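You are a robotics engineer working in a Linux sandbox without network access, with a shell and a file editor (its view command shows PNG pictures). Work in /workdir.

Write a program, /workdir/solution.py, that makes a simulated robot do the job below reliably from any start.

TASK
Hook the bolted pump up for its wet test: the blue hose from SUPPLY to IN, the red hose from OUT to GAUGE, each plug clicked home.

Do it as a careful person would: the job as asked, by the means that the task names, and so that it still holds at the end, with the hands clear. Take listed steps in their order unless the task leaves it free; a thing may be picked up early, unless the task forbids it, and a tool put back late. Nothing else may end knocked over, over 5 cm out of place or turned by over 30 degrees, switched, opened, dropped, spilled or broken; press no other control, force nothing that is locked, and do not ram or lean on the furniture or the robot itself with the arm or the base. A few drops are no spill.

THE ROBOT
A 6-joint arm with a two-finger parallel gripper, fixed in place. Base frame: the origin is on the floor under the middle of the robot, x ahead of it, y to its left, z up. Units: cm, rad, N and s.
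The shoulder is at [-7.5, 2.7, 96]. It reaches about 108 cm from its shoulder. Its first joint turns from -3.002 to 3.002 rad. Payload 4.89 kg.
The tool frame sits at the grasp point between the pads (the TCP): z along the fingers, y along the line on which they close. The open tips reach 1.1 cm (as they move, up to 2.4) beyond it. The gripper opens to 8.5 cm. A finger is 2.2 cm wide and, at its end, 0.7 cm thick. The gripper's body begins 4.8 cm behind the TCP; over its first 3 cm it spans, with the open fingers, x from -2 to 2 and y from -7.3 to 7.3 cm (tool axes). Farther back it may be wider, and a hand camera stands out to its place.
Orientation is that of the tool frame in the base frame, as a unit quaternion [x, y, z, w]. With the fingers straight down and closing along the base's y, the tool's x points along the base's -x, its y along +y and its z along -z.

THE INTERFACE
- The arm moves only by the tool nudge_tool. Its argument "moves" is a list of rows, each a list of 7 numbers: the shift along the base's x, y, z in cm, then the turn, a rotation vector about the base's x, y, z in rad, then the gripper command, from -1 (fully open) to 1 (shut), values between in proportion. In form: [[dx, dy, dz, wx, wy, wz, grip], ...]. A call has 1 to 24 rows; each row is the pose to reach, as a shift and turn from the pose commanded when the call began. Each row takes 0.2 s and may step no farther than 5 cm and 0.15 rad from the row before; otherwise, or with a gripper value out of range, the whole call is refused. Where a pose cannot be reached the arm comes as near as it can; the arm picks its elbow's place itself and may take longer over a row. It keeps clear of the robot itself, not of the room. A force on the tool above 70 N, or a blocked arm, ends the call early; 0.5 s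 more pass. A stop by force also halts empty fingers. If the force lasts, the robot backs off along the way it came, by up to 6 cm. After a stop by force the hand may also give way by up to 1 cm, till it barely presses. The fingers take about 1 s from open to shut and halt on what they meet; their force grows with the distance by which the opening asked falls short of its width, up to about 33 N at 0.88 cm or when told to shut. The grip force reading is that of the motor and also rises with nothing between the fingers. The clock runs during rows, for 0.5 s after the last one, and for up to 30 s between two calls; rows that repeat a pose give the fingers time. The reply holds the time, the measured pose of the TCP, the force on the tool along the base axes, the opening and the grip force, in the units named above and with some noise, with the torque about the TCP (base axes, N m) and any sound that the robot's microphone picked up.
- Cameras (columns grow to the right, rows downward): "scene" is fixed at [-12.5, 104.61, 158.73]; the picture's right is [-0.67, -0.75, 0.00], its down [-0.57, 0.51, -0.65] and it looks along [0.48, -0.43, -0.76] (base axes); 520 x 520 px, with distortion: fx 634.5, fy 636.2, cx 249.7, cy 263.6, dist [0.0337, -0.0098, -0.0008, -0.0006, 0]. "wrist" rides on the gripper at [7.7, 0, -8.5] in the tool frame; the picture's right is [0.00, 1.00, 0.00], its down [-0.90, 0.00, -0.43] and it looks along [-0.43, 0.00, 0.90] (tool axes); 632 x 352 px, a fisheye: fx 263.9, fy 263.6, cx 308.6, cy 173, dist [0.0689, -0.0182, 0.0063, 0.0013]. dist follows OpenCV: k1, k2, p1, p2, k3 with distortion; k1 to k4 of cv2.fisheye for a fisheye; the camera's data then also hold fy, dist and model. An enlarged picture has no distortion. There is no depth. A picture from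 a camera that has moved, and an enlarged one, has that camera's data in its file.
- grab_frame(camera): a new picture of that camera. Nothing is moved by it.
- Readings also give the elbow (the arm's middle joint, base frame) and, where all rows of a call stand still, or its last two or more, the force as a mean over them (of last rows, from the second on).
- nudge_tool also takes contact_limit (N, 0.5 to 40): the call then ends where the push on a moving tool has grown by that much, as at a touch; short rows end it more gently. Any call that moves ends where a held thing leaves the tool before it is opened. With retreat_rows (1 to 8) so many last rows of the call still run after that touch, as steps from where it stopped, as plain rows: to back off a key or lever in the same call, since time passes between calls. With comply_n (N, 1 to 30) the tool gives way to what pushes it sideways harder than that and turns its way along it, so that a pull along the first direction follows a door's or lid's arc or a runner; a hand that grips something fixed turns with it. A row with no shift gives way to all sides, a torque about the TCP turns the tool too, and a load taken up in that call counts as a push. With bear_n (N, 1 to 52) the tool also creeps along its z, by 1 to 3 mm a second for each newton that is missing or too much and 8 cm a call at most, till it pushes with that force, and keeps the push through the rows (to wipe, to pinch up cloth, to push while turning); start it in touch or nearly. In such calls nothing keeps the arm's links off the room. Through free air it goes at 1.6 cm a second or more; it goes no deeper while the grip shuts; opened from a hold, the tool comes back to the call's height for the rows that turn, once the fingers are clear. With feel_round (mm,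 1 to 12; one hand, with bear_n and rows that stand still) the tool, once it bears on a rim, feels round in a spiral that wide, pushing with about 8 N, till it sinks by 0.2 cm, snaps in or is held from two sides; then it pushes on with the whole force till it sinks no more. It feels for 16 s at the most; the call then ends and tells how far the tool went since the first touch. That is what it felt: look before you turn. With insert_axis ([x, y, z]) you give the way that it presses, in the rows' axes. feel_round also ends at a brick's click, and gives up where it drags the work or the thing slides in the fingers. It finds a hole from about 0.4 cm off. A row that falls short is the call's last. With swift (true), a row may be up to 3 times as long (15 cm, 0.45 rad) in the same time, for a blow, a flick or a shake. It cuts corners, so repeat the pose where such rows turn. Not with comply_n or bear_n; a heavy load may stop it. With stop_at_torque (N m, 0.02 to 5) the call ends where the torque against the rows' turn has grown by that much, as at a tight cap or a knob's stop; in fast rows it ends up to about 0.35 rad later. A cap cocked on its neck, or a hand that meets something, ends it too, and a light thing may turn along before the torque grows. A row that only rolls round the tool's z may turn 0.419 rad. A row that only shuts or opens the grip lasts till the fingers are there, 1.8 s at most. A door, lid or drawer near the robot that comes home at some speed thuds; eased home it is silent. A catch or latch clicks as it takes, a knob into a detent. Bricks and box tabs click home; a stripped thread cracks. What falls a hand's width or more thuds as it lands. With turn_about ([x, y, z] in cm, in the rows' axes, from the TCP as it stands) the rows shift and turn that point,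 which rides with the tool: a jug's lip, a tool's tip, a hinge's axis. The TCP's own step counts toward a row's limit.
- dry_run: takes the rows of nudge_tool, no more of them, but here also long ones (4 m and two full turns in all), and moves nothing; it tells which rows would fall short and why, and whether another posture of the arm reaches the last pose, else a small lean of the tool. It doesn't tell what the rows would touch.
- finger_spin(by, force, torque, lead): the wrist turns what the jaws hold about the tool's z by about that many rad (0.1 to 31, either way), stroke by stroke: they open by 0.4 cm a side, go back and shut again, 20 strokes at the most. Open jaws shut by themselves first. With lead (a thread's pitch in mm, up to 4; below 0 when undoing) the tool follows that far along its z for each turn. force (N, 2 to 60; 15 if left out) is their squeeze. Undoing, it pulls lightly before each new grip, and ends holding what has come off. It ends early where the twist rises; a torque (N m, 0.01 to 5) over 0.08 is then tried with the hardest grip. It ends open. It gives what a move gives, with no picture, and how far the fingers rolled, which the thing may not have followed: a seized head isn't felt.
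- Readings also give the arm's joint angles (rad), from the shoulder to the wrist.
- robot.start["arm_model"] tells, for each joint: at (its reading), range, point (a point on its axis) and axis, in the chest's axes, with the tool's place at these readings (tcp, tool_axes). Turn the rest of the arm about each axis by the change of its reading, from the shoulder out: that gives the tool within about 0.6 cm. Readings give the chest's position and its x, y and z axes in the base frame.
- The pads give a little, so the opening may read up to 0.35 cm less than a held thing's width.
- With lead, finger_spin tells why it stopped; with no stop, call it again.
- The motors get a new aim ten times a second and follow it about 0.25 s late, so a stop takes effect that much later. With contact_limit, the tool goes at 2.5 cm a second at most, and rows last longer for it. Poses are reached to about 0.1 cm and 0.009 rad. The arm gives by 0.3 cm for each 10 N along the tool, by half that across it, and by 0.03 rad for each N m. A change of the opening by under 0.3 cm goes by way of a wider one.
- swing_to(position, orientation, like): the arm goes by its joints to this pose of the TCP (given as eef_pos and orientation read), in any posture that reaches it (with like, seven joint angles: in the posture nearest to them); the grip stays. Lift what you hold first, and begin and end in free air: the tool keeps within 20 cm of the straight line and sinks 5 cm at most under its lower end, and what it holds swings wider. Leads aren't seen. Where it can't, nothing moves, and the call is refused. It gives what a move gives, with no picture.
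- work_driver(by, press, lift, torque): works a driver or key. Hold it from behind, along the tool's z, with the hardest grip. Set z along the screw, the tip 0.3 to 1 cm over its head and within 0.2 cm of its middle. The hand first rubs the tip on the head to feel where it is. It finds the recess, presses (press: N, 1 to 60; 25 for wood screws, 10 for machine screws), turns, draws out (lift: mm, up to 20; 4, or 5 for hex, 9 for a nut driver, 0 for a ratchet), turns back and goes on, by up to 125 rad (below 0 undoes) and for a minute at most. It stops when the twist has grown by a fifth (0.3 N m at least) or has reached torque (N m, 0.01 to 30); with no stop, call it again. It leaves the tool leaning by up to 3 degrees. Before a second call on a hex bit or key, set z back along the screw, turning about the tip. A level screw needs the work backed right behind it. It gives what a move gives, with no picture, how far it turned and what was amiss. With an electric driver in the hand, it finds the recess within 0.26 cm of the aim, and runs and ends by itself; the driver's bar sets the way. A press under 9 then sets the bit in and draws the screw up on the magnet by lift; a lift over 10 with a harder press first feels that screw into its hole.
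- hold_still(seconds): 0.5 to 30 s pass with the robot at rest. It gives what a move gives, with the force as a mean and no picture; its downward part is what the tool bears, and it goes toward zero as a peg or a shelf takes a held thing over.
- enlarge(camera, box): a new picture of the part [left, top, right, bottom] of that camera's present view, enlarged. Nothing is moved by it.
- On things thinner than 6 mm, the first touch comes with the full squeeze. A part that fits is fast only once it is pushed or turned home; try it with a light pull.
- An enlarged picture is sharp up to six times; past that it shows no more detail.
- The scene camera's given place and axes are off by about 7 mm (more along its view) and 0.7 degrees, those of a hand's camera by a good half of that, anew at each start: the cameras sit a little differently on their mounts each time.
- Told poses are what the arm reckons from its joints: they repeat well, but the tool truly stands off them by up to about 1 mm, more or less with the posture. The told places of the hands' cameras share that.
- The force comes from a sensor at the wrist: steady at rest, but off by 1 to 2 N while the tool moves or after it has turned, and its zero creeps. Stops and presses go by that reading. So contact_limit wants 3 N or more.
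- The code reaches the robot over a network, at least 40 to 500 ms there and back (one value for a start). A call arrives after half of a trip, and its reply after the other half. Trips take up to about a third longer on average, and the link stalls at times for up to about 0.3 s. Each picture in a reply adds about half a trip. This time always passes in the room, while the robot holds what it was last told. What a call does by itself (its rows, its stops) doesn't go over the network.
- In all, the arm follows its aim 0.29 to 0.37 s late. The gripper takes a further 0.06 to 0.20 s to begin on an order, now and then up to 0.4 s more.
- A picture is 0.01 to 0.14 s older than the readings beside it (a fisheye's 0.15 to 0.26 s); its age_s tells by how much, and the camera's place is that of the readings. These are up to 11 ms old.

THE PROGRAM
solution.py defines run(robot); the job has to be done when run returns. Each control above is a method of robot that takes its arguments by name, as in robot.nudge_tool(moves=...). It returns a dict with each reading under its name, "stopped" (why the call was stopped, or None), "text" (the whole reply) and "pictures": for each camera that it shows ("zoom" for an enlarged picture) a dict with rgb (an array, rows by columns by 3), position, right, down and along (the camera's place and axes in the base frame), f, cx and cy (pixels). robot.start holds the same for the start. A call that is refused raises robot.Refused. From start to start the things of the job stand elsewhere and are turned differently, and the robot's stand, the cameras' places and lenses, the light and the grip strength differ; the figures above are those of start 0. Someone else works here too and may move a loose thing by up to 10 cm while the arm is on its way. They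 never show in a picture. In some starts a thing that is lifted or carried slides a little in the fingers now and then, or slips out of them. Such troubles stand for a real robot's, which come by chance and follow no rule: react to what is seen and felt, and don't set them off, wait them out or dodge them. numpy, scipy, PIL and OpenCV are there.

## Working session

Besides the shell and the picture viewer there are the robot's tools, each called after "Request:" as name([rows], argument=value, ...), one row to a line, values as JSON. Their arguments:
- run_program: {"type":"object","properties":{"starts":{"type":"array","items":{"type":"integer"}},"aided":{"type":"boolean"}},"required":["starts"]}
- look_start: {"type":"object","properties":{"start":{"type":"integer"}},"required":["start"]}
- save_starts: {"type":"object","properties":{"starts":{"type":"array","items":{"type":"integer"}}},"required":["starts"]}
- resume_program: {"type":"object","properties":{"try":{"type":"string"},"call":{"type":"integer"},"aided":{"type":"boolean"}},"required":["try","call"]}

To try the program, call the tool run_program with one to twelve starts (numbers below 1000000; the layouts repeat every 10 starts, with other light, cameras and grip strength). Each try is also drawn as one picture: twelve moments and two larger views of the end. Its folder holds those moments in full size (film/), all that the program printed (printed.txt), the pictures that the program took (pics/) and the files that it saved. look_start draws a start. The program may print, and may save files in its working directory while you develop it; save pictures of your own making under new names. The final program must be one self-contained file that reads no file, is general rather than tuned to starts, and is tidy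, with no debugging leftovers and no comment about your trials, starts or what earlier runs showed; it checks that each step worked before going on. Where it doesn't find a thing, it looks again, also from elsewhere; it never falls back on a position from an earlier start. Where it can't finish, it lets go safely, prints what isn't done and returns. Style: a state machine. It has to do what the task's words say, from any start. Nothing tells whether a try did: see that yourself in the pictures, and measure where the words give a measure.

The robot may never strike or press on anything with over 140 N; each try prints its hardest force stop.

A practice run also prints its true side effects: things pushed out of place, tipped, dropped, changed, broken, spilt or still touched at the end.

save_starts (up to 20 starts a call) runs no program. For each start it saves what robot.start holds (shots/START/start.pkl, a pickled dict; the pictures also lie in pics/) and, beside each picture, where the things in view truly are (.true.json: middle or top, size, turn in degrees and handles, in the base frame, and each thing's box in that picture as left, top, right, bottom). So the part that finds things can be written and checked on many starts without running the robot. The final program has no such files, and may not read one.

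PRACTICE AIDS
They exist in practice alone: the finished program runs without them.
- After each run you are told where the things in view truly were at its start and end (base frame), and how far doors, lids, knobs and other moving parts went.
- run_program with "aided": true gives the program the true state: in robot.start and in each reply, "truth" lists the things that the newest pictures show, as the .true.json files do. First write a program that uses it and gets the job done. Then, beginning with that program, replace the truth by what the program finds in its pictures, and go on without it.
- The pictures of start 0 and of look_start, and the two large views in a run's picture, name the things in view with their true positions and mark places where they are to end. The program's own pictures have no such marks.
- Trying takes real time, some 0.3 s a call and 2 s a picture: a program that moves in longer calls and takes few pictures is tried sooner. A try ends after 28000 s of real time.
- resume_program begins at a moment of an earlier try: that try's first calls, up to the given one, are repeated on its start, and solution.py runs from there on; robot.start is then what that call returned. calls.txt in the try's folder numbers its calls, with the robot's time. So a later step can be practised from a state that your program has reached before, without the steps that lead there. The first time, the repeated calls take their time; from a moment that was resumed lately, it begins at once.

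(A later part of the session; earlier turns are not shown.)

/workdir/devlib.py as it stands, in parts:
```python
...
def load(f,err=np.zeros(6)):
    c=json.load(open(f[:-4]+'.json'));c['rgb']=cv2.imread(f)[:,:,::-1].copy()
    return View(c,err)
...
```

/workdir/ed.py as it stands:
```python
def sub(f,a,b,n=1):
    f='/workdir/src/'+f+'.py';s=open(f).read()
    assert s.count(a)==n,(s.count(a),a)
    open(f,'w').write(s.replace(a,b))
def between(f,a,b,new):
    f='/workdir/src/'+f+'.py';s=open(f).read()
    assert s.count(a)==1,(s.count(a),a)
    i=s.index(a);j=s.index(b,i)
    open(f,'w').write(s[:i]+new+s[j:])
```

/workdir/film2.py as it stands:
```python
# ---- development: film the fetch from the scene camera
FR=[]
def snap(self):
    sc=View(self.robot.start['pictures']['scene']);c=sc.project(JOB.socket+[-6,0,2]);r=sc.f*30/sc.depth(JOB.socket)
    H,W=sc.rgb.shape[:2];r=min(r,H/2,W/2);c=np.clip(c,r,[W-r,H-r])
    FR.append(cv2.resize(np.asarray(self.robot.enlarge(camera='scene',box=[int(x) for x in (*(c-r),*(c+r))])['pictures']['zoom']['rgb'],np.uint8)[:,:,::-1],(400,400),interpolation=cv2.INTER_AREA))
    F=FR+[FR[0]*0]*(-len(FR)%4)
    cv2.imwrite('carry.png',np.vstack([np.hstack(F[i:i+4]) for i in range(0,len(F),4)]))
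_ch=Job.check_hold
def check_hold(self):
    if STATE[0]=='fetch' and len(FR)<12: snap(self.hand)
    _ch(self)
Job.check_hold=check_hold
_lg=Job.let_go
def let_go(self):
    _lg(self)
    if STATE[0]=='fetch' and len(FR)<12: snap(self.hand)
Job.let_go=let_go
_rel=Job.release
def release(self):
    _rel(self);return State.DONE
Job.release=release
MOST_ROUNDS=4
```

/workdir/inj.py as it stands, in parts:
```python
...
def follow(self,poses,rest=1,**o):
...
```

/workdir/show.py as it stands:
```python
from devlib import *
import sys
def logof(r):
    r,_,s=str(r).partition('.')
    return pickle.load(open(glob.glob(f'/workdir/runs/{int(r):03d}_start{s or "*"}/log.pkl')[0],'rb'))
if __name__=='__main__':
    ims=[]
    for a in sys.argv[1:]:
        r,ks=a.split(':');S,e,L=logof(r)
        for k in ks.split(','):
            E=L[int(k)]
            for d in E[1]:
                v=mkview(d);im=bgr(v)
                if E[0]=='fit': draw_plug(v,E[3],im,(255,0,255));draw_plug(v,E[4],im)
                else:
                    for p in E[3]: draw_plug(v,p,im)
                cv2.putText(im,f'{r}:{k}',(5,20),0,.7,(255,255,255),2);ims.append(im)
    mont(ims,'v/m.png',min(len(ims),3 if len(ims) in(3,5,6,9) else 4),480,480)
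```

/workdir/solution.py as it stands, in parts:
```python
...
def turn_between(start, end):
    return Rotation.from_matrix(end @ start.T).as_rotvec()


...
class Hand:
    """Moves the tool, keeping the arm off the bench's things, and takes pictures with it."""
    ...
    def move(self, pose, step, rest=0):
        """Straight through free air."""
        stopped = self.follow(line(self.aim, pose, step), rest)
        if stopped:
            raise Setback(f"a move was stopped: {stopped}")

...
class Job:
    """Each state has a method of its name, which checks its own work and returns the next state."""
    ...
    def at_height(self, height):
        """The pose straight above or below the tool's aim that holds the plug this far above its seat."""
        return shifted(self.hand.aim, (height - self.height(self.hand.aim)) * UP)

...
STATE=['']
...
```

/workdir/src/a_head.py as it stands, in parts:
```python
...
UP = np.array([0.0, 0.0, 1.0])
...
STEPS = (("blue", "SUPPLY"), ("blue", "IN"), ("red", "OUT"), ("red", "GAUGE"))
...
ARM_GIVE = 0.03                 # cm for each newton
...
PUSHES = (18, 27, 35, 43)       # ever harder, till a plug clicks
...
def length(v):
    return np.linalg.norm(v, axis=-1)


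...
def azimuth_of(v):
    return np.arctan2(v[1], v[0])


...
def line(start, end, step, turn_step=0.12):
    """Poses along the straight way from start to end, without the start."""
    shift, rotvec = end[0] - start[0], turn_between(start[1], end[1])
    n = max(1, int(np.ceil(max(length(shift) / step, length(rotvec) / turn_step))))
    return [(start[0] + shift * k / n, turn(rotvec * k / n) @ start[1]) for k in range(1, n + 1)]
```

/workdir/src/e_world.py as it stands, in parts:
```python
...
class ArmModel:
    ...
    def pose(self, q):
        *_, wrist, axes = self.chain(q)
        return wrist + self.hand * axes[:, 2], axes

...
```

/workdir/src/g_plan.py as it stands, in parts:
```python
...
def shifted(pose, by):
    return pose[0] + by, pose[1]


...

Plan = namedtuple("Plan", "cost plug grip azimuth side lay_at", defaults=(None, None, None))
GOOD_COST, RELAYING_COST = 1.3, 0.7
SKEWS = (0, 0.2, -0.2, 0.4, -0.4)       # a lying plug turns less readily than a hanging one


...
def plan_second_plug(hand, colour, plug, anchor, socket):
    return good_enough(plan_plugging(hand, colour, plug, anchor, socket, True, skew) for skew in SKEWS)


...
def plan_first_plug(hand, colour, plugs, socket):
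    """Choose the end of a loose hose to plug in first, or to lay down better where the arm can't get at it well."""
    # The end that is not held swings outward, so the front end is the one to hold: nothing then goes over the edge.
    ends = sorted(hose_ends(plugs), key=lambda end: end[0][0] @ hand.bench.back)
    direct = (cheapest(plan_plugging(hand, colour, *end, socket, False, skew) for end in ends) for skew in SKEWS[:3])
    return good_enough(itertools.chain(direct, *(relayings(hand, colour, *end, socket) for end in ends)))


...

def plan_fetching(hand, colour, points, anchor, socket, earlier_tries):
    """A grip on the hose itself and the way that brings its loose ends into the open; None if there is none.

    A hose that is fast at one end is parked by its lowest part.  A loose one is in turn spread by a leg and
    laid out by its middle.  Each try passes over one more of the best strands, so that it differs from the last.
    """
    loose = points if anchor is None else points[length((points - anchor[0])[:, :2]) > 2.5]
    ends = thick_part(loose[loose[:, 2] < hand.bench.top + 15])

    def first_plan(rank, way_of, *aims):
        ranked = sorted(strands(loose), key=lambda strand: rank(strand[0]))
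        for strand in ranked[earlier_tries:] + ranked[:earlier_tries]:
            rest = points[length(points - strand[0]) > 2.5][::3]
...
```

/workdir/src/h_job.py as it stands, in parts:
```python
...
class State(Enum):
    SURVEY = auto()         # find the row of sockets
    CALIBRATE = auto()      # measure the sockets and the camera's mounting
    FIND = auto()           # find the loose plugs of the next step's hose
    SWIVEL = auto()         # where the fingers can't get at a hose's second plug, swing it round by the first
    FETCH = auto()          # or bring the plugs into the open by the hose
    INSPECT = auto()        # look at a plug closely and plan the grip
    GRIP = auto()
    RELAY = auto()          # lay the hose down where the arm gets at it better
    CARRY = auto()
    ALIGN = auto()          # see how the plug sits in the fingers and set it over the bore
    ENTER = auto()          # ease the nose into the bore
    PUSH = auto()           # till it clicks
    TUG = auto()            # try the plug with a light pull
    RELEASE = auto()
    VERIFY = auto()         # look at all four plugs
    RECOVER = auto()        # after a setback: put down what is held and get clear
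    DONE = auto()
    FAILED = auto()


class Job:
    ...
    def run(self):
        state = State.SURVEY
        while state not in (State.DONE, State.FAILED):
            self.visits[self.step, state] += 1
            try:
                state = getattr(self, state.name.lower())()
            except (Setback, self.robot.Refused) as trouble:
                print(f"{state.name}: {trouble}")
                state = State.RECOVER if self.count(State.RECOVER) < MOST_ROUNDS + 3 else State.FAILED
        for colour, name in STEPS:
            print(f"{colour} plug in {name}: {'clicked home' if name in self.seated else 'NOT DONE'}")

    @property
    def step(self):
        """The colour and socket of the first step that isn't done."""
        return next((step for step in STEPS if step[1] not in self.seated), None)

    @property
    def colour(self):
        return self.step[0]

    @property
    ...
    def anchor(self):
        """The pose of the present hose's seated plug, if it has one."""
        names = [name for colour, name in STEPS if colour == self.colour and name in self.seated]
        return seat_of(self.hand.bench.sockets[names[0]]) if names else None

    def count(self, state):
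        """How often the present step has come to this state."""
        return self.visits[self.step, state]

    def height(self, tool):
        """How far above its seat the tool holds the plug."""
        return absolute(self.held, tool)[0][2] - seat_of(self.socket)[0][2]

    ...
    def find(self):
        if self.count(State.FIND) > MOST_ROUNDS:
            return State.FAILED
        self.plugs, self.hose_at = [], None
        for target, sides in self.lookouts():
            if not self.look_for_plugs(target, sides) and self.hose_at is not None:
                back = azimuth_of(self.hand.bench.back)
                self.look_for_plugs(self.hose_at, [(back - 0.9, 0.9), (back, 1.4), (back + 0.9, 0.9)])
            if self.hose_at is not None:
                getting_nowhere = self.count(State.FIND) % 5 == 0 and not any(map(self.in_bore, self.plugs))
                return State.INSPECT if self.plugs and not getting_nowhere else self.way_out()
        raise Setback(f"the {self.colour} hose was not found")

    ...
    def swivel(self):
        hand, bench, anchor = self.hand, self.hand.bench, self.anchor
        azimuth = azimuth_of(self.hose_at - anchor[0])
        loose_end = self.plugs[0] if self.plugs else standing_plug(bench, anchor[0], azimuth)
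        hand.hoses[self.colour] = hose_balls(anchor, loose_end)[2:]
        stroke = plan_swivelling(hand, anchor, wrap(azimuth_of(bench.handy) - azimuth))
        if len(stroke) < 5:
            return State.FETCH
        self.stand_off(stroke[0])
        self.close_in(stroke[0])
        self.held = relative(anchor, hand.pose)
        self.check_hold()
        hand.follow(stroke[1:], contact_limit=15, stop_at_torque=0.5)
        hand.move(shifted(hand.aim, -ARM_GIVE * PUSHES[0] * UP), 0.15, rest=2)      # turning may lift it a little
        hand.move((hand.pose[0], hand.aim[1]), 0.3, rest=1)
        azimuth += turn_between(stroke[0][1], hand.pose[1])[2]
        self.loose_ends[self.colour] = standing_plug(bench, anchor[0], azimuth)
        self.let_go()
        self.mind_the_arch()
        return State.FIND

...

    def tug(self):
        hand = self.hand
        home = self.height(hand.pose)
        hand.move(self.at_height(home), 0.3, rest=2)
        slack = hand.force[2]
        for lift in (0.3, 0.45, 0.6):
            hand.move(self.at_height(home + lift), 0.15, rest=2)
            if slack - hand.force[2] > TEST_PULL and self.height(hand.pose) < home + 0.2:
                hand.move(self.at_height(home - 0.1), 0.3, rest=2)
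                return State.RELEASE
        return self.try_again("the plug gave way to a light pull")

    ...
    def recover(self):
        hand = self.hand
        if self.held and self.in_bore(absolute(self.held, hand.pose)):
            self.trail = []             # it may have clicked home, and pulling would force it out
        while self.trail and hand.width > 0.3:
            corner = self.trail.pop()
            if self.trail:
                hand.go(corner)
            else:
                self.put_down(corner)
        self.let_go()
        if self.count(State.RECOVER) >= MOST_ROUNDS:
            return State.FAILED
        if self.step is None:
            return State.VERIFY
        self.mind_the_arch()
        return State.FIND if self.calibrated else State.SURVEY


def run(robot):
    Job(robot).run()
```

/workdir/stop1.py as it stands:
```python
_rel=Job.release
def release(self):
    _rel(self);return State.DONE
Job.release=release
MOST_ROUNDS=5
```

View /workdir/v/m.png

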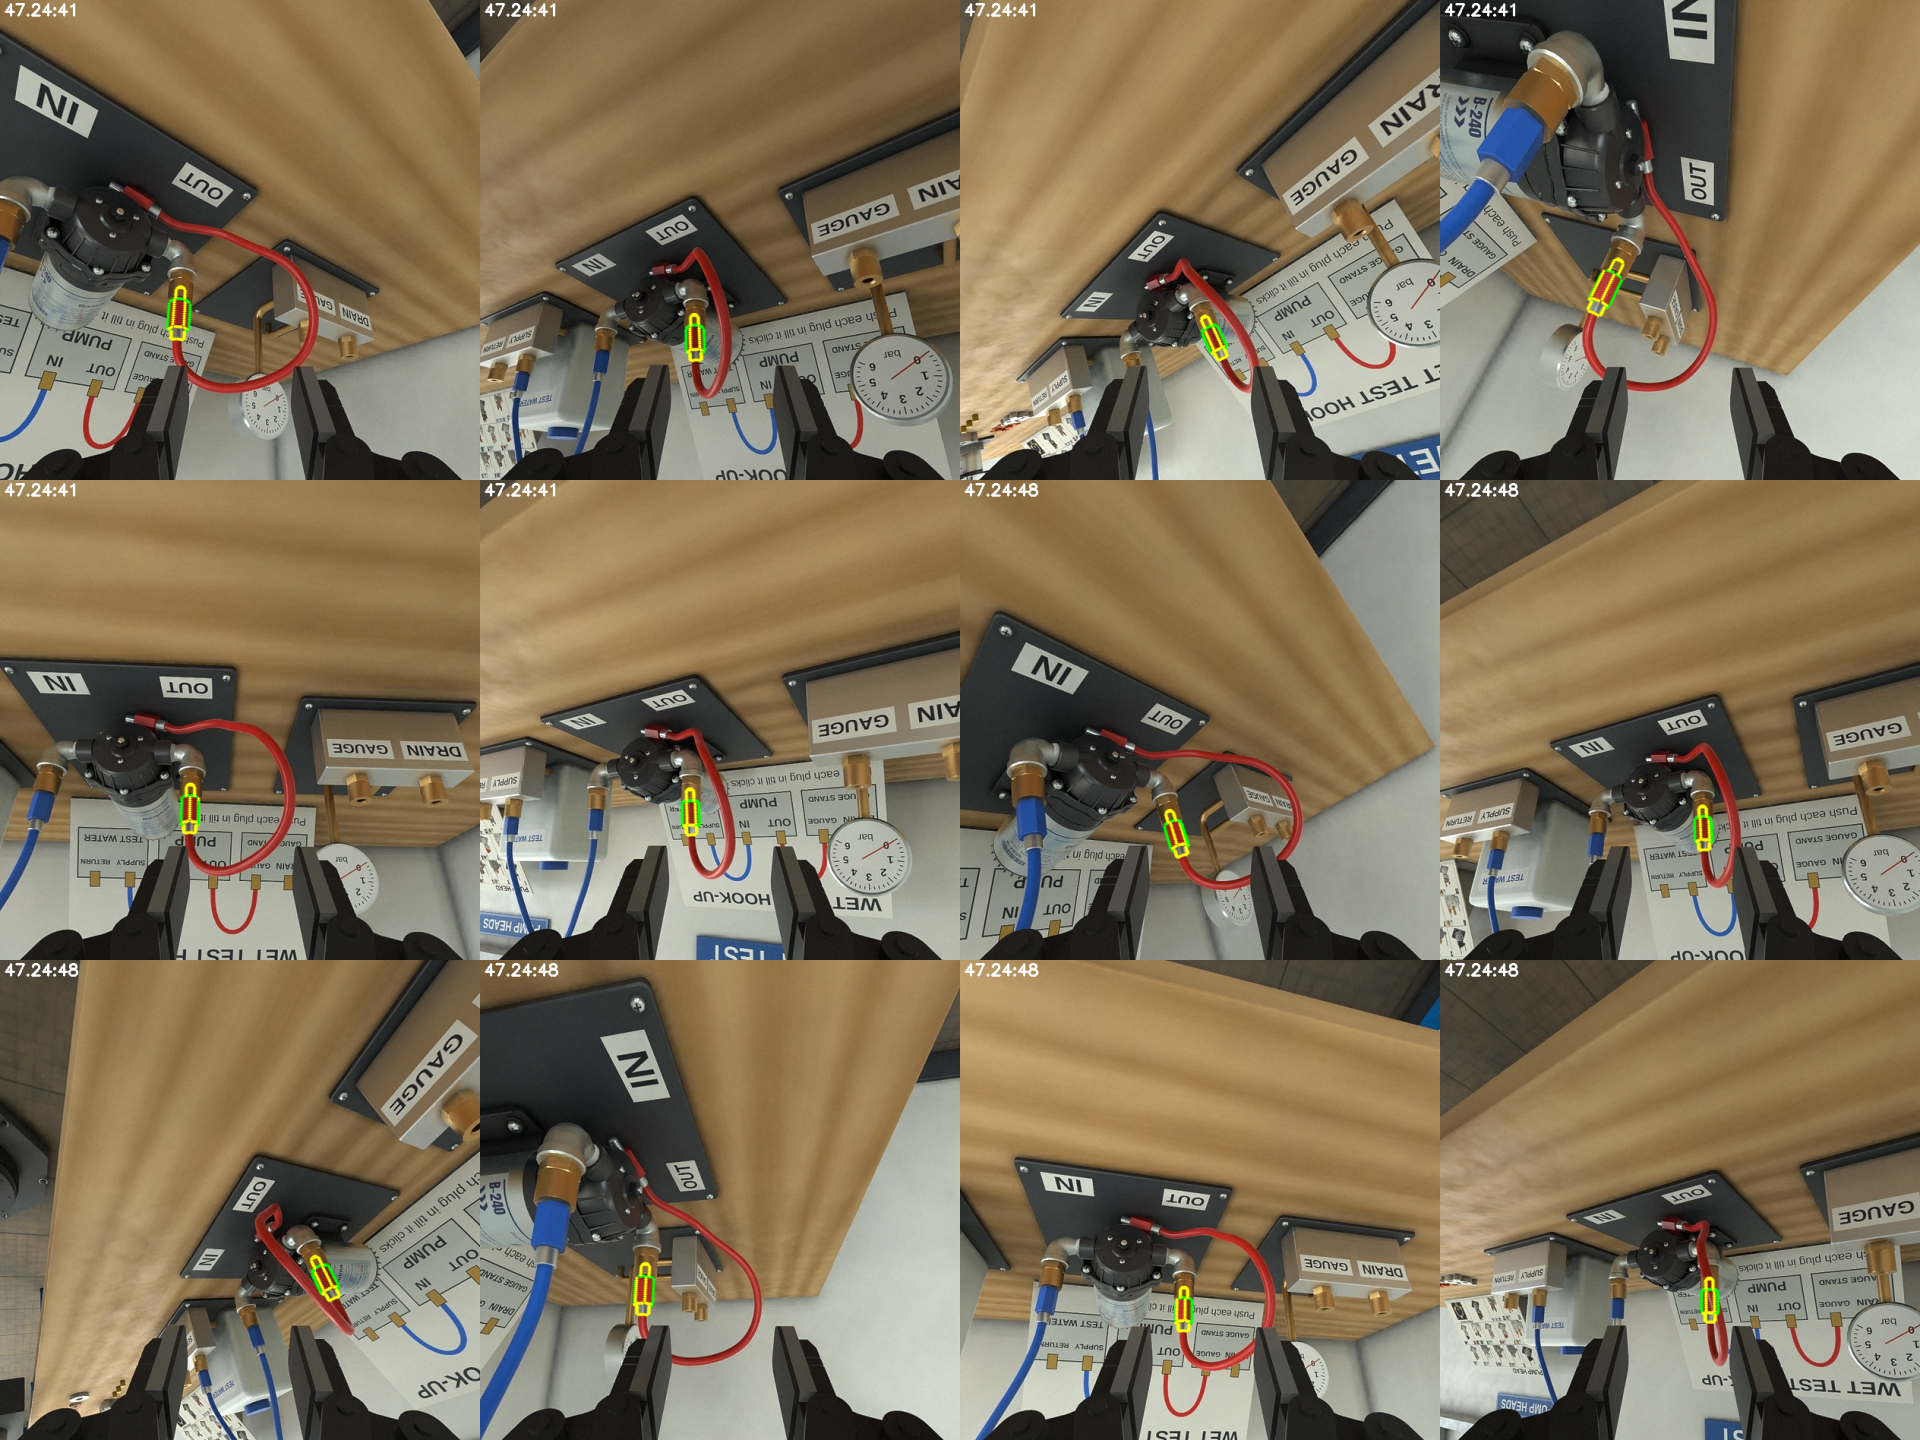

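```bash
cd /workdir && cat > e15.py <<'E'
from ed import *
sub('h_job','''        azimuth = azimuth_of(self.hose_at - anchor[0])
''','''        azimuth = azimuth_of((self.plugs[0][0] if self.plugs else self.hose_at) - anchor[0])
''')
sub('h_job','''    DONE = auto()
    FAILED = auto()
''','''    GIVE_UP = auto()        # after too many of them: let go
    END = auto()
''')
between('h_job','''        while state not in (State.DONE''','''        for colour, name in STEPS:
            print''','''        while state is not State.END:
            self.visits[self.step, state] += 1
            try:
                state = getattr(self, state.name.lower())()
            except (Setback, self.robot.Refused, ValueError, cv2.error) as trouble:
                print(f"{state.name}: {trouble}")
                state = self.after_setback(state)
''')
sub('h_job','''    @property
    def step(self):''','''    def after_setback(self, state):
        if state is State.GIVE_UP:
            return State.END
        return State.RECOVER if self.count(State.RECOVER) < MOST_ROUNDS + 3 else State.GIVE_UP

    @property
    def step(self):''')
sub('h_job','return State.FAILED','return State.GIVE_UP',2)
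sub('h_job','return State.DONE','return State.END')
sub('h_job','''        return State.FIND if self.calibrated else State.SURVEY
''','''        return State.FIND if self.calibrated else State.SURVEY

    def give_up(self):
        if self.hand.opening == 0:
            self.let_go()
        return State.END
''')
sub('g_plan','earlier_tries','attempt',4)
sub('g_plan','Each try passes over one more of the best strands, so that it differs from the last.','Each attempt passes over one more of the best strands, so that no two are alike.')
sub('g_plan','''Plan = namedtuple("Plan", "cost plug grip azimuth side lay_at", defaults=(None, None, None))
GOOD_COST, RELAYING_COST = 1.3, 0.7
SKEWS = (0, 0.2, -0.2, 0.4, -0.4)       # a lying plug turns less readily than a hanging one
''','''# The tool's pose to grip a plug in, and either the azimuth from which to seat it with the side to which its hose
# bends, or the tool's pose to lay it down at.
Plan = namedtuple("Plan", "cost plug grip azimuth side lay_at", defaults=(None, None, None))
GOOD_COST, RELAYING_COST = 1.3, 0.7

# Angles by which the pads may stand askew to a plug; a lying one turns less readily than a hanging one.
LYING_SKEWS, HANGING_SKEWS = (0, 0.2, -0.2), (0, 0.2, -0.2, 0.4, -0.4)
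''')
sub('g_plan','for skew in SKEWS)','for skew in HANGING_SKEWS)')
sub('g_plan','for skew in SKEWS[:3])','for skew in LYING_SKEWS)')
E
python e15.py; sed -i 's/State.DONE/State.END/' stop1.py film2.py film.py; cat src/*.py > v/clean.py; python - <<'E'
import re,ast
s=open('/workdir/v/clean.py').read();t=ast.parse(s)
print([ (i+1,len(l)) for i,l in enumerate(s.split('\n')) if len(l)>120 or l!=l.rstrip()])
names=set()
for n in ast.walk(t):
    if isinstance(n,(ast.FunctionDef,ast.ClassDef)): names.add(n.name)
    if isinstance(n,ast.Name) and isinstance(n.ctx,ast.Store): names.add(n.id)
    if isinstance(n,ast.Attribute) and isinstance(n.ctx,ast.Store): names.add(n.attr)
print('unused',[n for n in names if len(re.findall(r'\b'+n+r'\b',s))<2])
for f in ast.walk(t):
    if isinstance(f,ast.FunctionDef):
        st={n.id for n in ast.walk(f) if isinstance(n,ast.Name) and isinstance(n.ctx,ast.Store)}|{a.arg for a in f.args.args}
        ld={n.id for n in ast.walk(f) if isinstance(n,ast.Name) and isinstance(n.ctx,ast.Load)}
        if st-ld-{'_','self'}: print(f.name,st-ld)
print(len(s.split('\n')))
E
sed -n 1,55p v/clean.py
```

```text
[]
unused ['tug', 'survey', 'align', 'swivel', 'carry', 'recover', 'relay', 'inspect', 'push', 'release', 'verify', 'give_up', 'calibrate']
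1721
"""Hook the pump up for its wet test: blue hose SUPPLY to IN, red hose OUT to GAUGE.

Units are cm, rad, N and s.  A pose is a pair (position, rotation matrix) in the base frame.
"""
import itertools
from collections import Counter, namedtuple
from enum import Enum, auto

import cv2
import numpy as np
from scipy import ndimage
from scipy.optimize import least_squares
from scipy.spatial import KDTree
from scipy.spatial.transform import Rotation

UP = np.array([0.0, 0.0, 1.0])

# The job, and the sockets from right to left as the hook-up chart draws them.
STEPS = (("blue", "SUPPLY"), ("blue", "IN"), ("red", "OUT"), ("red", "GAUGE"))
SOCKET_NAMES = ("RETURN", "SUPPLY", "IN", "OUT", "GAUGE", "DRAIN")

# Sizes of the parts.
USUAL_BENCH_HEIGHT = 74.0       # only aims the first pictures; the height is then measured
SOCKET_HEIGHT = 10.85           # rim above the bench
SOCKET_RADIUS = 1.065
MANIFOLD_SPAN, PUMP_SPAN = 7.6, 13.7
HEX_HALF, HEX_RADIUS, HEX_FLAT = 1.3, 0.918, 0.795
NOSE_END, NOSE_RADIUS, NOSE_CHAMFER = 2.7, 0.4, 0.12    # ends count from the middle of the hexagon
FERRULE_END, FERRULE_RADIUS = -2.3, 0.55
HOSE_LENGTH, HOSE_RADIUS = 40.0, 0.4

# Sizes of the robot.
FULL_OPENING, GRIP_OPENING = 8.5, 4.2
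FINGER_HALF_WIDTH = 1.1
STAND_RADIUS = 10.0
LEAST_LIFT = ((0.0, 1.2, 2.2, 2.8), (-0.32, -0.2, 0.13, 1.0))      # by first joint's angle, to clear the body
ARM_GIVE = 0.03                 # cm for each newton
PAD_GIVE = 0.03                 # the opening reads this much less than a held plug's width

LEEWAY = 0.03                   # rad by which a way may pass the joint limits that it was planned within
STAND_OFF = 5.0                 # the fingers wait this far from a plug
HOVER = 3.0                     # a plug waits this far above its seat
ON_RIM = NOSE_END - HEX_HALF    # at this height over its seat a plug's nose meets the socket
ENTERED = 1.1                   # and below this it is in the bore
PUSHES = (18, 27, 35, 43)       # ever harder, till a plug clicks
TEST_PULL = 5.0                 # a plug that is home stands this pull
LEAST_OUTLINE = 0.45            # so much of a plug's outline must show where it is taken to be
MOST_ROUNDS = 14                # of finding and gripping, for each plug
CLICKS = ("snap", "click")

# Where to look for the sockets: ahead and left of the point that the scene camera is aimed at.
SURVEY_SPOTS = ((4, -22), (4, -8), (4, 8), (4, 22), (10, 34), (10, 0), (10, -34), (10, -46), (16, -15), (16, 15))


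# ---------------------------------------------------------------- geometry
```

```bash
cd /workdir && cat > inj3.py <<'E'
SKIP={'IN','GAUGE'}
_pu=Job.push
def push(self):
    if self.step[1] in SKIP:
        SKIP.discard(self.step[1]);print('SKIP',self.step[1]);self.hand.move(self.at_height(0.15),0.15,rest=2);self.hand.move(self.at_height(0.4),0.15,rest=2)
        return State.RELEASE
    return _pu(self)
Job.push=push
E
cat src/*.py dev.py inj3.py > solution.py
```

```text
(no output)
```

Request:
run_program(starts=[22,26,27], aided=true)

```text
start 22: the program ran to its end; ended at 483 s after 229 calls; force stops 0; side effects: none; picture: runs/051_start22/film.png
truly, at the start (base frame, cm): blue test hose middle [37.9, 38.7, 74.5]; blue hose plug middle [30.7, 47.5, 74.8], turned 37.0 degrees; blue hose plug middle [38.1, 50.4, 74.8], turned 38.0 degrees; red test hose middle [36.7, 89.4, 74.5]; red hose plug middle [28.9, 80.8, 74.8], turned -12.0 degrees; red hose plug middle [36.3, 77.8, 74.8], turned -12.0 degrees
truly, at the end (base frame, cm): blue test hose middle [46.6, 50.5, 96.3]; blue hose plug middle [46.0, 42.3, 85.9], turned 54.0 degrees; blue hose plug middle [46.0, 59.1, 85.9], turned 4.0 degrees; red test hose middle [46.3, 81.2, 96.3]; red hose plug middle [46.0, 89.6, 86.0], turned 173.0 degrees; red hose plug middle [46.0, 72.9, 85.9], turned -139.0 degrees
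SKIP IN
[201.6] relay ('red', 'OUT')
SKIP GAUGE
VERIFY: the red plug doesn't show home in GAUGE
VERIFY: the blue plug doesn't show home in IN

start 26: the program ran to its end; ended at 516 s after 230 calls; force stops 0; side effects: none; picture: runs/051_start26/film.png
truly, at the start (base frame, cm): blue test hose middle [37.1, 47.8, 74.5]; blue hose plug middle [31.5, 57.9, 74.8], turned 19.0 degrees; blue hose plug middle [39.4, 59.2, 74.8], turned 20.0 degrees; red test hose middle [36.2, 90.7, 74.5]; red hose plug middle [36.6, 79.1, 74.8], turned 32.0 degrees; red hose plug middle [44.0, 82.1, 74.8], turned 32.0 degrees
truly, at the end (base frame, cm): blue test hose middle [51.5, 45.8, 96.3]; blue hose plug middle [51.0, 37.3, 85.9], turned 59.0 degrees; blue hose plug middle [51.0, 54.1, 86.0], turned -17.0 degrees; red test hose middle [51.5, 76.3, 96.3]; red hose plug middle [51.0, 84.7, 86.0], turned 178.0 degrees; red hose plug middle [51.0, 67.9, 85.9], turned -135.0 degrees
SKIP IN
[230.6] relay ('red', 'OUT')
SKIP GAUGE
VERIFY: the red plug doesn't show home in GAUGE
VERIFY: the blue plug doesn't show home in IN

start 27: the program ran to its end; ended at 478 s after 231 calls; force stops 0; side effects: none; picture: runs/051_start27/film.png
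truly, at the start (base frame, cm): blue test hose middle [42.1, 27.8, 74.5]; blue hose plug middle [36.3, 37.4, 74.8], turned 11.0 degrees; blue hose plug middle [44.0, 39.6, 74.8], turned 26.0 degrees; red test hose middle [33.6, 90.3, 74.5]; red hose plug middle [34.2, 78.7, 74.8], turned 33.0 degrees; red hose plug middle [41.6, 81.9, 74.8], turned 34.0 degrees
truly, at the end (base frame, cm): blue test hose middle [51.5, 45.7, 96.4]; blue hose plug middle [51.0, 37.3, 85.9], turned 59.0 degrees; blue hose plug middle [51.0, 54.1, 86.1], turned 1.0 degrees; red test hose middle [51.6, 76.3, 96.4]; red hose plug middle [51.0, 84.7, 86.0], turned 170.0 degrees; red hose plug middle [51.0, 67.9, 85.9], turned -135.0 degrees
SKIP IN
[213.7] relay ('red', 'OUT')
SKIP GAUGE
VERIFY: the red plug doesn't show home in GAUGE
VERIFY: the blue plug doesn't show home in IN
```

```bash
cd /workdir && awk '/verify/,0' $(ls -d runs/*_start22 | tail -1)/dev.txt | cut -c1-170
```

```text
[324.6] verify None
    fit#23 [46.08 89.62 86.77] [ 0.01  0.04 -1.  ] d [ 0.1  -0.02  0.6 ] shares [0.97]
    fit#24 [46.12 89.62 86.71] [-0.02  0.04 -1.  ] d [ 0.15 -0.02  0.53] shares [0.94]
    fit#25 [46.08 89.71 86.67] [-0.01  0.02 -1.  ] d [0.1  0.07 0.49] shares [0.94]
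VERIFY: the red plug doesn't show home in GAUGE
[331.7] recover ('red', 'GAUGE')
[335.2] find ('red', 'GAUGE')
    find#26 2 [45.97 89.64 86.77][-0.02  0.03 -1.  ] [45.97 72.85 86.08][-0.02 -0.01 -1.  ]
[341.0] inspect ('red', 'GAUGE')
    fit#27 [45.93 89.6  86.8 ] [ 0.03  0.04 -1.  ] d [-0.04 -0.04  0.03] shares [0.94 1.  ]
    plan cost 0.03 lean 50 tool [ 0.74  0.28 -0.61] az 21 1 None cpu 1.8
[351.3] grip ('red', 'GAUGE')
    fit#28 [45.93 89.59 86.79] [ 0.02  0.04 -1.  ] d [ 0.   -0.   -0.01] shares [0.94 1.   0.97]
    held [0.12 0.   1.98] [0.77 0.   0.64] w 1.59
[363.0] push ('red', 'GAUGE')
    follow None None F [ 1.01 -1.87 14.22] w 1.59 h 0.40
    follow None None F [-0.38 -4.91 16.33] w 1.59 h 0.35
    follow None snap F [ 1.08 -1.58 14.74] w 1.59 h -0.02
[368.6] tug ('red', 'GAUGE')
    follow None None F [1.14 0.37 1.26] w 1.59 h -0.01
    follow None None F [ 0.34 -0.15 -0.33] w 1.59 h 0.01
    follow None None F [-1.46 -1.64 -5.6 ] w 1.59 h 0.04
    follow None None F [-1.73 -2.63  0.16] w 1.59 h 0.05
[375.0] release ('red', 'GAUGE')
[378.4] verify None
    fit#29 [46.09 89.64 86.23] [-0.03  0.03 -1.  ] d [ 0.12 -0.    0.06] shares [0.97]
    fit#30 [46.   72.87 86.1 ] [ 0.  0. -1.] d [ 0.03  0.04 -0.07] shares [0.97]
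    fit#31 [46.03 59.13 86.65] [-0.01 -0.   -1.  ] d [0.1  0.1  0.43] shares [1.]
    fit#32 [46.05 59.07 86.62] [-0.01  0.01 -1.  ] d [0.12 0.04 0.41] shares [1.]
    fit#33 [45.97 59.18 86.63] [-0.01 -0.01 -1.  ] d [0.04 0.15 0.42] shares [1.]
VERIFY: the blue plug doesn't show home in IN
[391.9] recover ('blue', 'IN')
[395.4] find ('blue', 'IN')
    find#34 2 [45.87 59.1  86.74][-0.02 -0.01 -1.  ] [45.94 42.28 86.15][-0.03 -0.   -1.  ]
[401.6] inspect ('blue', 'IN')
    fit#35 [45.87 59.09 86.7 ] [ 0.02  0.   -1.  ] d [-0.   -0.01 -0.04] shares [0.97 0.97]
    plan cost 0.03 lean 50 tool [-0.75  0.09 -0.66] az 173 1 None cpu 2.3
[411.6] grip ('blue', 'IN')
    fit#36 [45.88 59.09 86.72] [ 0.03 -0.   -1.  ] d [ 0.   -0.    0.02] shares [0.97 0.97 0.94]
    held [0.16 0.   2.01] [ 0.77 -0.01  0.64] w 1.77
[426.1] push ('blue', 'IN')
    follow None snap F [-2.19 -0.12 12.69] w 1.77 h -0.10
[428.6] tug ('blue', 'IN')
    follow None None F [-0.62 -0.02  1.34] w 1.77 h -0.09
    follow None None F [ 1.15 -0.7  -4.31] w 1.77 h -0.08
    follow None None F [ 0.41 -0.88  1.58] w 1.77 h -0.09
[433.0] release ('blue', 'IN')
[436.4] verify None
    fit#37 [45.92 89.72 86.1 ] [-0.02 -0.03 -1.  ] d [-0.06  0.08 -0.08] shares [1.]
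    fit#38 [45.97 72.86 86.13] [ 0.01  0.   -1.  ] d [-0.    0.03 -0.04] shares [0.97]
    fit#39 [46.05 59.15 86.06] [-0.01 -0.   -1.  ] d [ 0.12  0.12 -0.16] shares [0.97]
    fit#40 [46.03 42.3  86.11] [-0.02 -0.   -1.  ] d [ 0.1   0.06 -0.08] shares [0.97]
blue plug in SUPPLY: clicked home
blue plug in IN: clicked home
red plug in OUT: clicked home
red plug in GAUGE: clicked home
```

```bash
cd /workdir && awk '/VERIFY: the blue/,0' runs/051_start27/dev.txt | cut -c1-170; tail -32 runs/051_start27/calls.txt | tr '\n' ';'; python -c "
import json
T=json.load(open('shots/1/pics/000_scene.true.json'))
print([t for t in T['things'] if 'plug' in t['name']][0]); print({k:v for k,v in T.items() if k!='things'})"
```

```text
VERIFY: the blue plug doesn't show home in IN
[417.6] recover ('blue', 'IN')
[421.3] find ('blue', 'IN')
    find#34 2 [50.88 54.04 86.77][-0.02 -0.01 -1.  ] [50.93 37.24 86.19][-0.01 -0.01 -1.  ]
[427.2] inspect ('blue', 'IN')
    fit#35 [50.91 54.06 86.73] [ 0.01  0.   -1.  ] d [ 0.03  0.02 -0.03] shares [0.97 0.94]
    plan cost 0.03 lean 50 tool [ 0.67 -0.38 -0.64] az -30 1 None cpu 2.1
[438.6] grip ('blue', 'IN')
    fit#36 [50.91 54.06 86.72] [ 0.01 -0.   -1.  ] d [ 0.01 -0.   -0.02] shares [0.97 0.97 0.83]
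    held [ 0.15 -0.    2.  ] [ 0.76 -0.01  0.65] w 1.55
[453.8] push ('blue', 'IN')
    follow None snap F [ 0.09 -1.7  12.67] w 1.55 h 0.02
[456.4] tug ('blue', 'IN')
    follow None None F [1.06 0.33 1.29] w 1.55 h 0.02
    follow None None F [-0.02  0.97 -1.88] w 1.55 h 0.04
    follow None None F [-2.15  0.7  -6.37] w 1.55 h 0.12
    follow None None F [-3.34 -1.47  0.29] w 1.55 h 0.12
[462.4] release ('blue', 'IN')
[466.0] verify None
    fit#37 [51.01 84.6  86.25] [-0.02  0.02 -1.  ] d [ 0.08 -0.02  0.08] shares [1.]
    fit#38 [50.96 67.84 86.14] [ 0.01  0.   -1.  ] d [ 0.03  0.02 -0.01] shares [0.97]
    fit#39 [51.01 54.07 86.28] [-0.01  0.01 -1.  ] d [0.13 0.02 0.04] shares [1.]
    fit#40 [51.03 37.28 86.1 ] [-0.02 -0.   -1.  ] d [ 0.14  0.06 -0.11] shares [0.97]
blue plug in SUPPLY: clicked home
blue plug in IN: clicked home
red plug in OUT: clicked home
red plug in GAUGE: clicked home
200 417.8 s enlarge;201 419.5 s nudge_tool;202 421.3 s nudge_tool;203 423.4 s nudge_tool;204 423.6 s enlarge;205 427.2 s nudge_tool;206 427.4 s enlarge;207 431.1 s nudge_tool;208 431.2 s enlarge;209 437.2 s nudge_tool;210 438.6 s nudge_tool;211 438.7 s enlarge;212 445.7 s nudge_tool;213 447.8 s nudge_tool;214 448.0 s enlarge;215 451.9 s nudge_tool;216 453.8 s nudge_tool;217 456.4 s nudge_tool;218 457.9 s nudge_tool;219 459.4 s nudge_tool;220 460.9 s nudge_tool;221 462.4 s nudge_tool;222 464.3 s nudge_tool;223 466.0 s nudge_tool;224 469.7 s nudge_tool;225 469.8 s enlarge;226 472.6 s nudge_tool;227 472.8 s enlarge;228 475.2 s nudge_tool;229 475.3 s enlarge;230 478.0 s nudge_tool;231 478.1 s enlarge;{'name': 'blue hose plug', 'centre': [27.3, 40.8, 74.8], 'size': [1.6, 1.8, 5.0], 'yaw': 48.0, 'tilt': 90, 'foot_top_z': [74.0, 75.6], 'box': [306, 271, 316, 290]}
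{'time_s': 0.0}
```

```bash
cd /workdir && cat > e16.py <<'E'
from ed import *
sub('h_job','''        hand.move(shifted(hand.aim, -ARM_GIVE * PUSHES[0] * UP), 0.15, rest=2)      # turning may lift it a little
        hand.move((hand.pose[0], hand.aim[1]), 0.3, rest=1)
''','''        self.settle()
''')
sub('h_job','''                hand.move(self.at_height(home - 0.1), 0.3, rest=2)
''','''                self.settle()
''')
sub('h_job','''    def tug(self):''','''    def settle(self):
        """Pulling or turning may raise a seated plug a little: press it down again, and ease off."""
        for force in (PUSHES[0], 0):
            self.hand.move(self.at_height(self.height(self.hand.pose) - ARM_GIVE * force), 0.15, rest=2)

    def tug(self):''')
E
python e16.py; python mkres.py 51.27 SUPPLY,OUT,GAUGE
```

```text
(no output)
```

Request:
resume_program(try="051_start27", call=202, aided=true)

```text
start 27: the program ran to its end; ended at 481 s after 32 calls; force stops 0; side effects: none; picture: runs/052_start27/film.png
truly, at the start (base frame, cm): blue test hose middle [42.1, 27.8, 74.5]; blue hose plug middle [36.3, 37.4, 74.8], turned 11.0 degrees; blue hose plug middle [44.0, 39.6, 74.8], turned 26.0 degrees; red test hose middle [33.6, 90.3, 74.5]; red hose plug middle [34.2, 78.7, 74.8], turned 33.0 degrees; red hose plug middle [41.6, 81.9, 74.8], turned 34.0 degrees
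truly, at the end (base frame, cm): blue test hose middle [51.6, 45.8, 96.3]; blue hose plug middle [51.0, 37.3, 85.9], turned 59.0 degrees; blue hose plug middle [51.0, 54.1, 86.0], turned 0.0 degrees; red test hose middle [51.6, 76.3, 96.4]; red hose plug middle [51.0, 84.7, 86.0], turned 170.0 degrees; red hose plug middle [51.0, 67.9, 85.9], turned -135.0 degrees
```

```bash
cd /workdir && cut -c1-170 $(ls -d runs/*_start27 | tail -1)/dev.txt; python - <<'E'
import re,glob,collections
c=[]
for f in glob.glob('/workdir/runs/04[5-7]_start*/dev.txt')+glob.glob('/workdir/runs/051*/dev.txt'):
    for m in re.finditer(r'\] tug.*\n((?:    follow.*\n)+)\[',open(f).read()):
        h=[float(x) for x in re.findall(r' h (\S+)',m[1])];F=[float(x.split()[2]) for x in re.findall(r'F \[([^\]]*)\]',m[1])]
        c.append((round(h[-1]-h[0],2),round(F[0]-min(F),1),len(h)-2,f[14:25]))
print(len(c),sorted(c)[-12:])
E
```

```text
[422.4] find ('blue', 'IN')
    find#0 2 [50.89 54.07 86.74][-0.03 -0.   -1.  ] [50.97 37.21 86.15][-0.01 -0.   -1.  ]
[429.0] inspect ('blue', 'IN')
    fit#1 [50.92 54.07 86.7 ] [ 0.01 -0.   -1.  ] d [ 0.03 -0.   -0.04] shares [0.97 0.97]
    plan cost 0.03 lean 50 tool [ 0.77  0.11 -0.63] az 8 1 None cpu 1.7
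[440.1] grip ('blue', 'IN')
    fit#2 [50.92 54.07 86.71] [ 0.01 -0.   -1.  ] d [-0.  0.  0.] shares [0.97 0.97 1.  ]
    held [0.11 0.   2.05] [ 0.76 -0.    0.65] w 1.76
[451.8] push ('blue', 'IN')
    follow None None F [-2.29 -2.62 14.82] w 1.76 h 0.30
    follow None snap F [-1.74 -1.49 13.61] w 1.76 h -0.06
[455.9] tug ('blue', 'IN')
    follow None None F [-0.17  0.45  0.79] w 1.76 h -0.07
    follow None None F [-2.18 -0.37 -5.23] w 1.76 h 0.05
    follow None None F [-3.46 -1.49  2.33] w 1.76 h 0.05
    follow None None F [-0.99 -0.43  0.25] w 1.76 h 0.06
[464.0] release ('blue', 'IN')
[468.5] verify None
    fit#3 [51.04 84.58 86.24] [-0.03  0.02 -1.  ] d [ 0.11 -0.05  0.07] shares [1.]
    fit#4 [50.95 67.86 86.14] [ 0.01  0.   -1.  ] d [ 0.02  0.04 -0.01] shares [0.97]
    fit#5 [51.   54.08 86.25] [-0.    0.01 -1.  ] d [0.12 0.03 0.02] shares [1.]
    fit#6 [51.02 37.32 86.16] [-0.01 -0.   -1.  ] d [ 0.13  0.1  -0.05] shares [1.]
blue plug in SUPPLY: clicked home
blue plug in IN: clicked home
red plug in OUT: clicked home
red plug in GAUGE: clicked home
105 [(0.03, 8.2, 1, '047_start22'), (0.03, 8.7, 1, '047_start27'), (0.03, 9.2, 1, '047_start24'), (0.03, 9.3, 1, '047_start22'), (0.03, 9.4, 1, '047_start23'), (0.03, 9.7, 1, '047_start22'), (0.04, 7.6, 1, '047_start28'), (0.04, 9.3, 1, '047_start29'), (0.05, 7.5, 2, '051_start26'), (0.06, 6.9, 2, '051_start22'), (0.1, 7.7, 2, '051_start27'), (0.12, 7.2, 2, '051_start27')]
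```

```bash
cd /workdir && cat > det.py <<'E'
_f3=Hand.follow
def follow(self,poses,rest=1,**o):
    st=_f3(self,poses,rest,**o)
    if STATE[0] in('push','tug'):
        r=self.reading;print('       aim %.2f rows %d'%(JOB.height(self.aim),len(poses)),'pos',r['eef_pos'],'off',self.pose[0]-self.aim[0],'rot',turn_between(self.aim[1],self.pose[1]).round(3).tolist(),'F',r['force'],'T',r['ft_torque'],r['time_s'])
    return st
Hand.follow=follow
E
python mkres.py 51.27 SUPPLY,OUT,GAUGE det.py stop1.py; grep -n -A16 "def settle" solution.py
```

```text
1641:    def settle(self):
1642-        """Pulling or turning may raise a seated plug a little: press it down again, and ease off."""
1643-        for force in (PUSHES[0], 0):
1644-            self.hand.move(self.at_height(self.height(self.hand.pose) - ARM_GIVE * force), 0.15, rest=2)
1645-
1646-    def tug(self):
1647-        hand = self.hand
1648-        home = self.height(hand.pose)
1649-        hand.move(self.at_height(home), 0.3, rest=2)
1650-        slack = hand.force[2]
1651-        for lift in (0.3, 0.45, 0.6):
1652-            hand.move(self.at_height(home + lift), 0.15, rest=2)
1653-            if slack - hand.force[2] > TEST_PULL and self.height(hand.pose) < home + 0.2:
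1654-                self.settle()
1655-                return State.RELEASE
1656-        return self.try_again("the plug gave way to a light pull")
1657-
```

Request:
resume_program(try="051_start27", call=202, aided=true)

```text
start 27: the program ran to its end; ended at 468 s after 24 calls; force stops 0; side effects: none; picture: runs/053_start27/film.png
truly, at the start (base frame, cm): blue test hose middle [42.1, 27.8, 74.5]; blue hose plug middle [36.3, 37.4, 74.8], turned 11.0 degrees; blue hose plug middle [44.0, 39.6, 74.8], turned 26.0 degrees; red test hose middle [33.6, 90.3, 74.5]; red hose plug middle [34.2, 78.7, 74.8], turned 33.0 degrees; red hose plug middle [41.6, 81.9, 74.8], turned 34.0 degrees
truly, at the end (base frame, cm): blue test hose middle [51.5, 45.8, 96.4]; blue hose plug middle [51.0, 37.3, 85.9], turned 59.0 degrees; blue hose plug middle [51.0, 54.1, 86.1], turned 1.0 degrees; red test hose middle [51.6, 76.3, 96.4]; red hose plug middle [51.0, 84.7, 86.0], turned 170.0 degrees; red hose plug middle [51.0, 67.9, 85.9], turned -135.0 degrees; hook-up chart middle [83.8, 65.2, 87.3], turned -85.0 degrees
```

```bash
cd /workdir && cut -c1-190 $(ls -d runs/*_start27 | tail -1)/dev.txt
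```

```text
[422.4] find ('blue', 'IN')
    find#0 2 [50.88 54.06 86.74][-0.03  0.   -1.  ] [50.93 37.2  86.16][-0.01 -0.01 -1.  ]
[429.0] inspect ('blue', 'IN')
    fit#1 [50.92 54.07 86.72] [ 0.01  0.   -1.  ] d [ 0.04  0.   -0.01] shares [0.97 0.94]
    plan cost 0.03 lean 50 tool [-0.76  0.03 -0.65] az 178 1 None cpu 1.9
[440.2] grip ('blue', 'IN')
    fit#2 [50.92 54.08 86.72] [ 0.01  0.   -1.  ] d [-0.    0.02 -0.01] shares [0.97 0.94 1.  ]
    held [0.07 0.   2.06] [0.77 0.   0.64] w 1.8
[453.2] push ('blue', 'IN')
    follow None snap F [-0.94  0.28 11.75] w 1.8 h -0.07
       aim -0.54 rows 7 pos [52.46, 54.02, 87.55] off [ 0.12 -0.01  0.46] rot [0.005, 0.005, 0.001] F [-1.0, 0.5, 11.8] T [-0.02, 0.2, 0.05] 455.7
[455.7] tug ('blue', 'IN')
    follow None None F [-0.43 -0.09  0.35] w 1.8 h -0.07
       aim -0.07 rows 2 pos [52.44, 54.02, 87.55] off [ 0.1  -0.01 -0.01] rot [0.003, 0.002, 0.002] F [-0.5, 0.0, 0.1] T [0.01, 0.02, -0.01] 457.2
    follow None None F [ 0.73 -0.56 -4.65] w 1.8 h -0.07
       aim 0.23 rows 2 pos [52.42, 54.03, 87.57] off [ 0.08 -0.   -0.29] rot [0.001, -0.007, 0.003] F [0.8, -1.1, -5.7] T [-0.02, -0.23, 0.0] 458.9
    follow None None F [ 1.95 -1.29 -6.18] w 1.8 h 0.06
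       aim 0.38 rows 2 pos [52.42, 54.05, 87.7] off [ 0.08  0.02 -0.31] rot [0.001, -0.007, 0.003] F [2.0, -1.3, -6.3] T [-0.09, -0.18, 0.06] 460.4
    follow None None F [-0.57 -1.02 10.75] w 1.8 h 0.07
       aim -0.48 rows 6 pos [52.47, 54.04, 87.69] off [0.13 0.01 0.54] rot [0.003, 0.005, 0.002] F [-0.8, -1.0, 10.8] T [-0.02, 0.16, 0.02] 462.8
    follow None None F [ 0.13 -0.8   0.13] w 1.8 h 0.06
       aim 0.07 rows 4 pos [52.45, 54.05, 87.69] off [ 0.11  0.02 -0.01] rot [0.003, 0.0, 0.002] F [0.1, -0.4, 0.2] T [0.01, 0.01, -0.02] 464.7
[464.7] release ('blue', 'IN')
blue plug in SUPPLY: clicked home
blue plug in IN: clicked home
red plug in OUT: clicked home
red plug in GAUGE: clicked home
```

```bash
cd /workdir && cat > latch.py <<'E'
def tug(self):
    h=self.hand;home=self.height(h.pose);STATE[0]='x'
    def step(d):
        h.follow(line(h.aim,self.at_height(home+d),0.15),rest=3)
        return '%.2f>%.2f/%.0f%s'%(d,self.height(h.pose)-home,h.reading['force'][2],h.reading.get('heard') or '')
    def truth():
        T=self.robot.grab_frame(camera='wrist')['truth'];T=T['things'] if isinstance(T,dict) else T
        return [t['centre'][2] for t in T if 'plug' in t['name'] and length(np.array(t['centre'])-self.socket)<4]
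    print('home',truth())
    for seq in((0,.3),(.45,.6),(0,-.5,-.8,-1.1,0),(.3,.6,.8,1.0),(0,-.5,-.8,-1.1,0),(.6,1.0,1.3,1.6,2.0)):
        print('L',*map(step,seq),truth())
    return State.END
Job.tug=tug
E
sed -i 's/l\[:95\]/l[:130]/' dev.py; python mkres.py 51.27 SUPPLY,OUT,GAUGE latch.py; grep -n "release ('blue', 'SUPPLY')" -A1 runs/051_start27/dev.txt; grep " 10[0-9]\.\| 11[0-3]\." runs/051_start27/calls.txt
```

```text
24:[122.0] release ('blue', 'SUPPLY')
25-[125.5] find ('blue', 'IN')
53 101.5 s nudge_tool
54 104.0 s nudge_tool
55 105.1 s nudge_tool
56 105.3 s enlarge
57 108.8 s nudge_tool
58 108.9 s enlarge
```

Request:
resume_program(try="051_start27", call=202, aided=true)

```text
start 27: the program ran to its end; ended at 503 s after 48 calls; force stops 0; side effects: wt blue b is still touched; picture: runs/054_start27/film.png
truly, at the start (base frame, cm): blue test hose middle [42.1, 27.8, 74.5]; blue hose plug middle [36.3, 37.4, 74.8], turned 11.0 degrees; blue hose plug middle [44.0, 39.6, 74.8], turned 26.0 degrees; red test hose middle [33.6, 90.3, 74.5]; red hose plug middle [34.2, 78.7, 74.8], turned 33.0 degrees; red hose plug middle [41.6, 81.9, 74.8], turned 34.0 degrees
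truly, at the end (base frame, cm): blue test hose middle [51.7, 45.3, 97.3]; blue hose plug middle [51.0, 37.3, 85.9], turned 59.0 degrees; blue hose plug middle [51.0, 54.1, 88.0], turned -1.0 degrees; red test hose middle [51.6, 76.3, 96.4]; red hose plug middle [51.0, 84.7, 86.0], turned 170.0 degrees; red hose plug middle [51.0, 67.9, 85.9], turned -135.0 degrees; hook-up chart middle [83.8, 65.2, 87.3], turned -85.0 degrees
home [85.9]
L 0.00>-0.01/1 0.30>0.01/-4 [85.9]
L 0.45>0.16/-6 0.60>0.32/-6 [86.2]
L 0.00>0.32/-0 -0.50>0.31/9 -0.80>0.15/13 -1.10>-0.00/15 0.00>-0.00/0 [85.9]
    follow None pop F [-2.22 -2.37 -0.87] w 1.76 h 1.06
L 0.30>0.01/-6 0.60>0.26/-6 0.80>1.11/-1pop 1.00>1.09/2 [87.0]
L 0.00>0.51/10 -0.50>0.06/12snap -0.80>-0.04/16 -1.10>-0.04/21 0.00>-0.04/0 [85.9]
    follow None pop F [ 0.36 -0.33  1.17] w 1.73 h 1.02
L 0.60>0.26/-12 1.00>1.07/2pop 1.30>1.32/-1 1.60>1.63/-0 2.00>2.04/-0 [88.0]
blue plug in IN: NOT DONE
```

```bash
cd /workdir && cat src/*.py dev.py latch.py > solution.py
```

```text
(no output)
```

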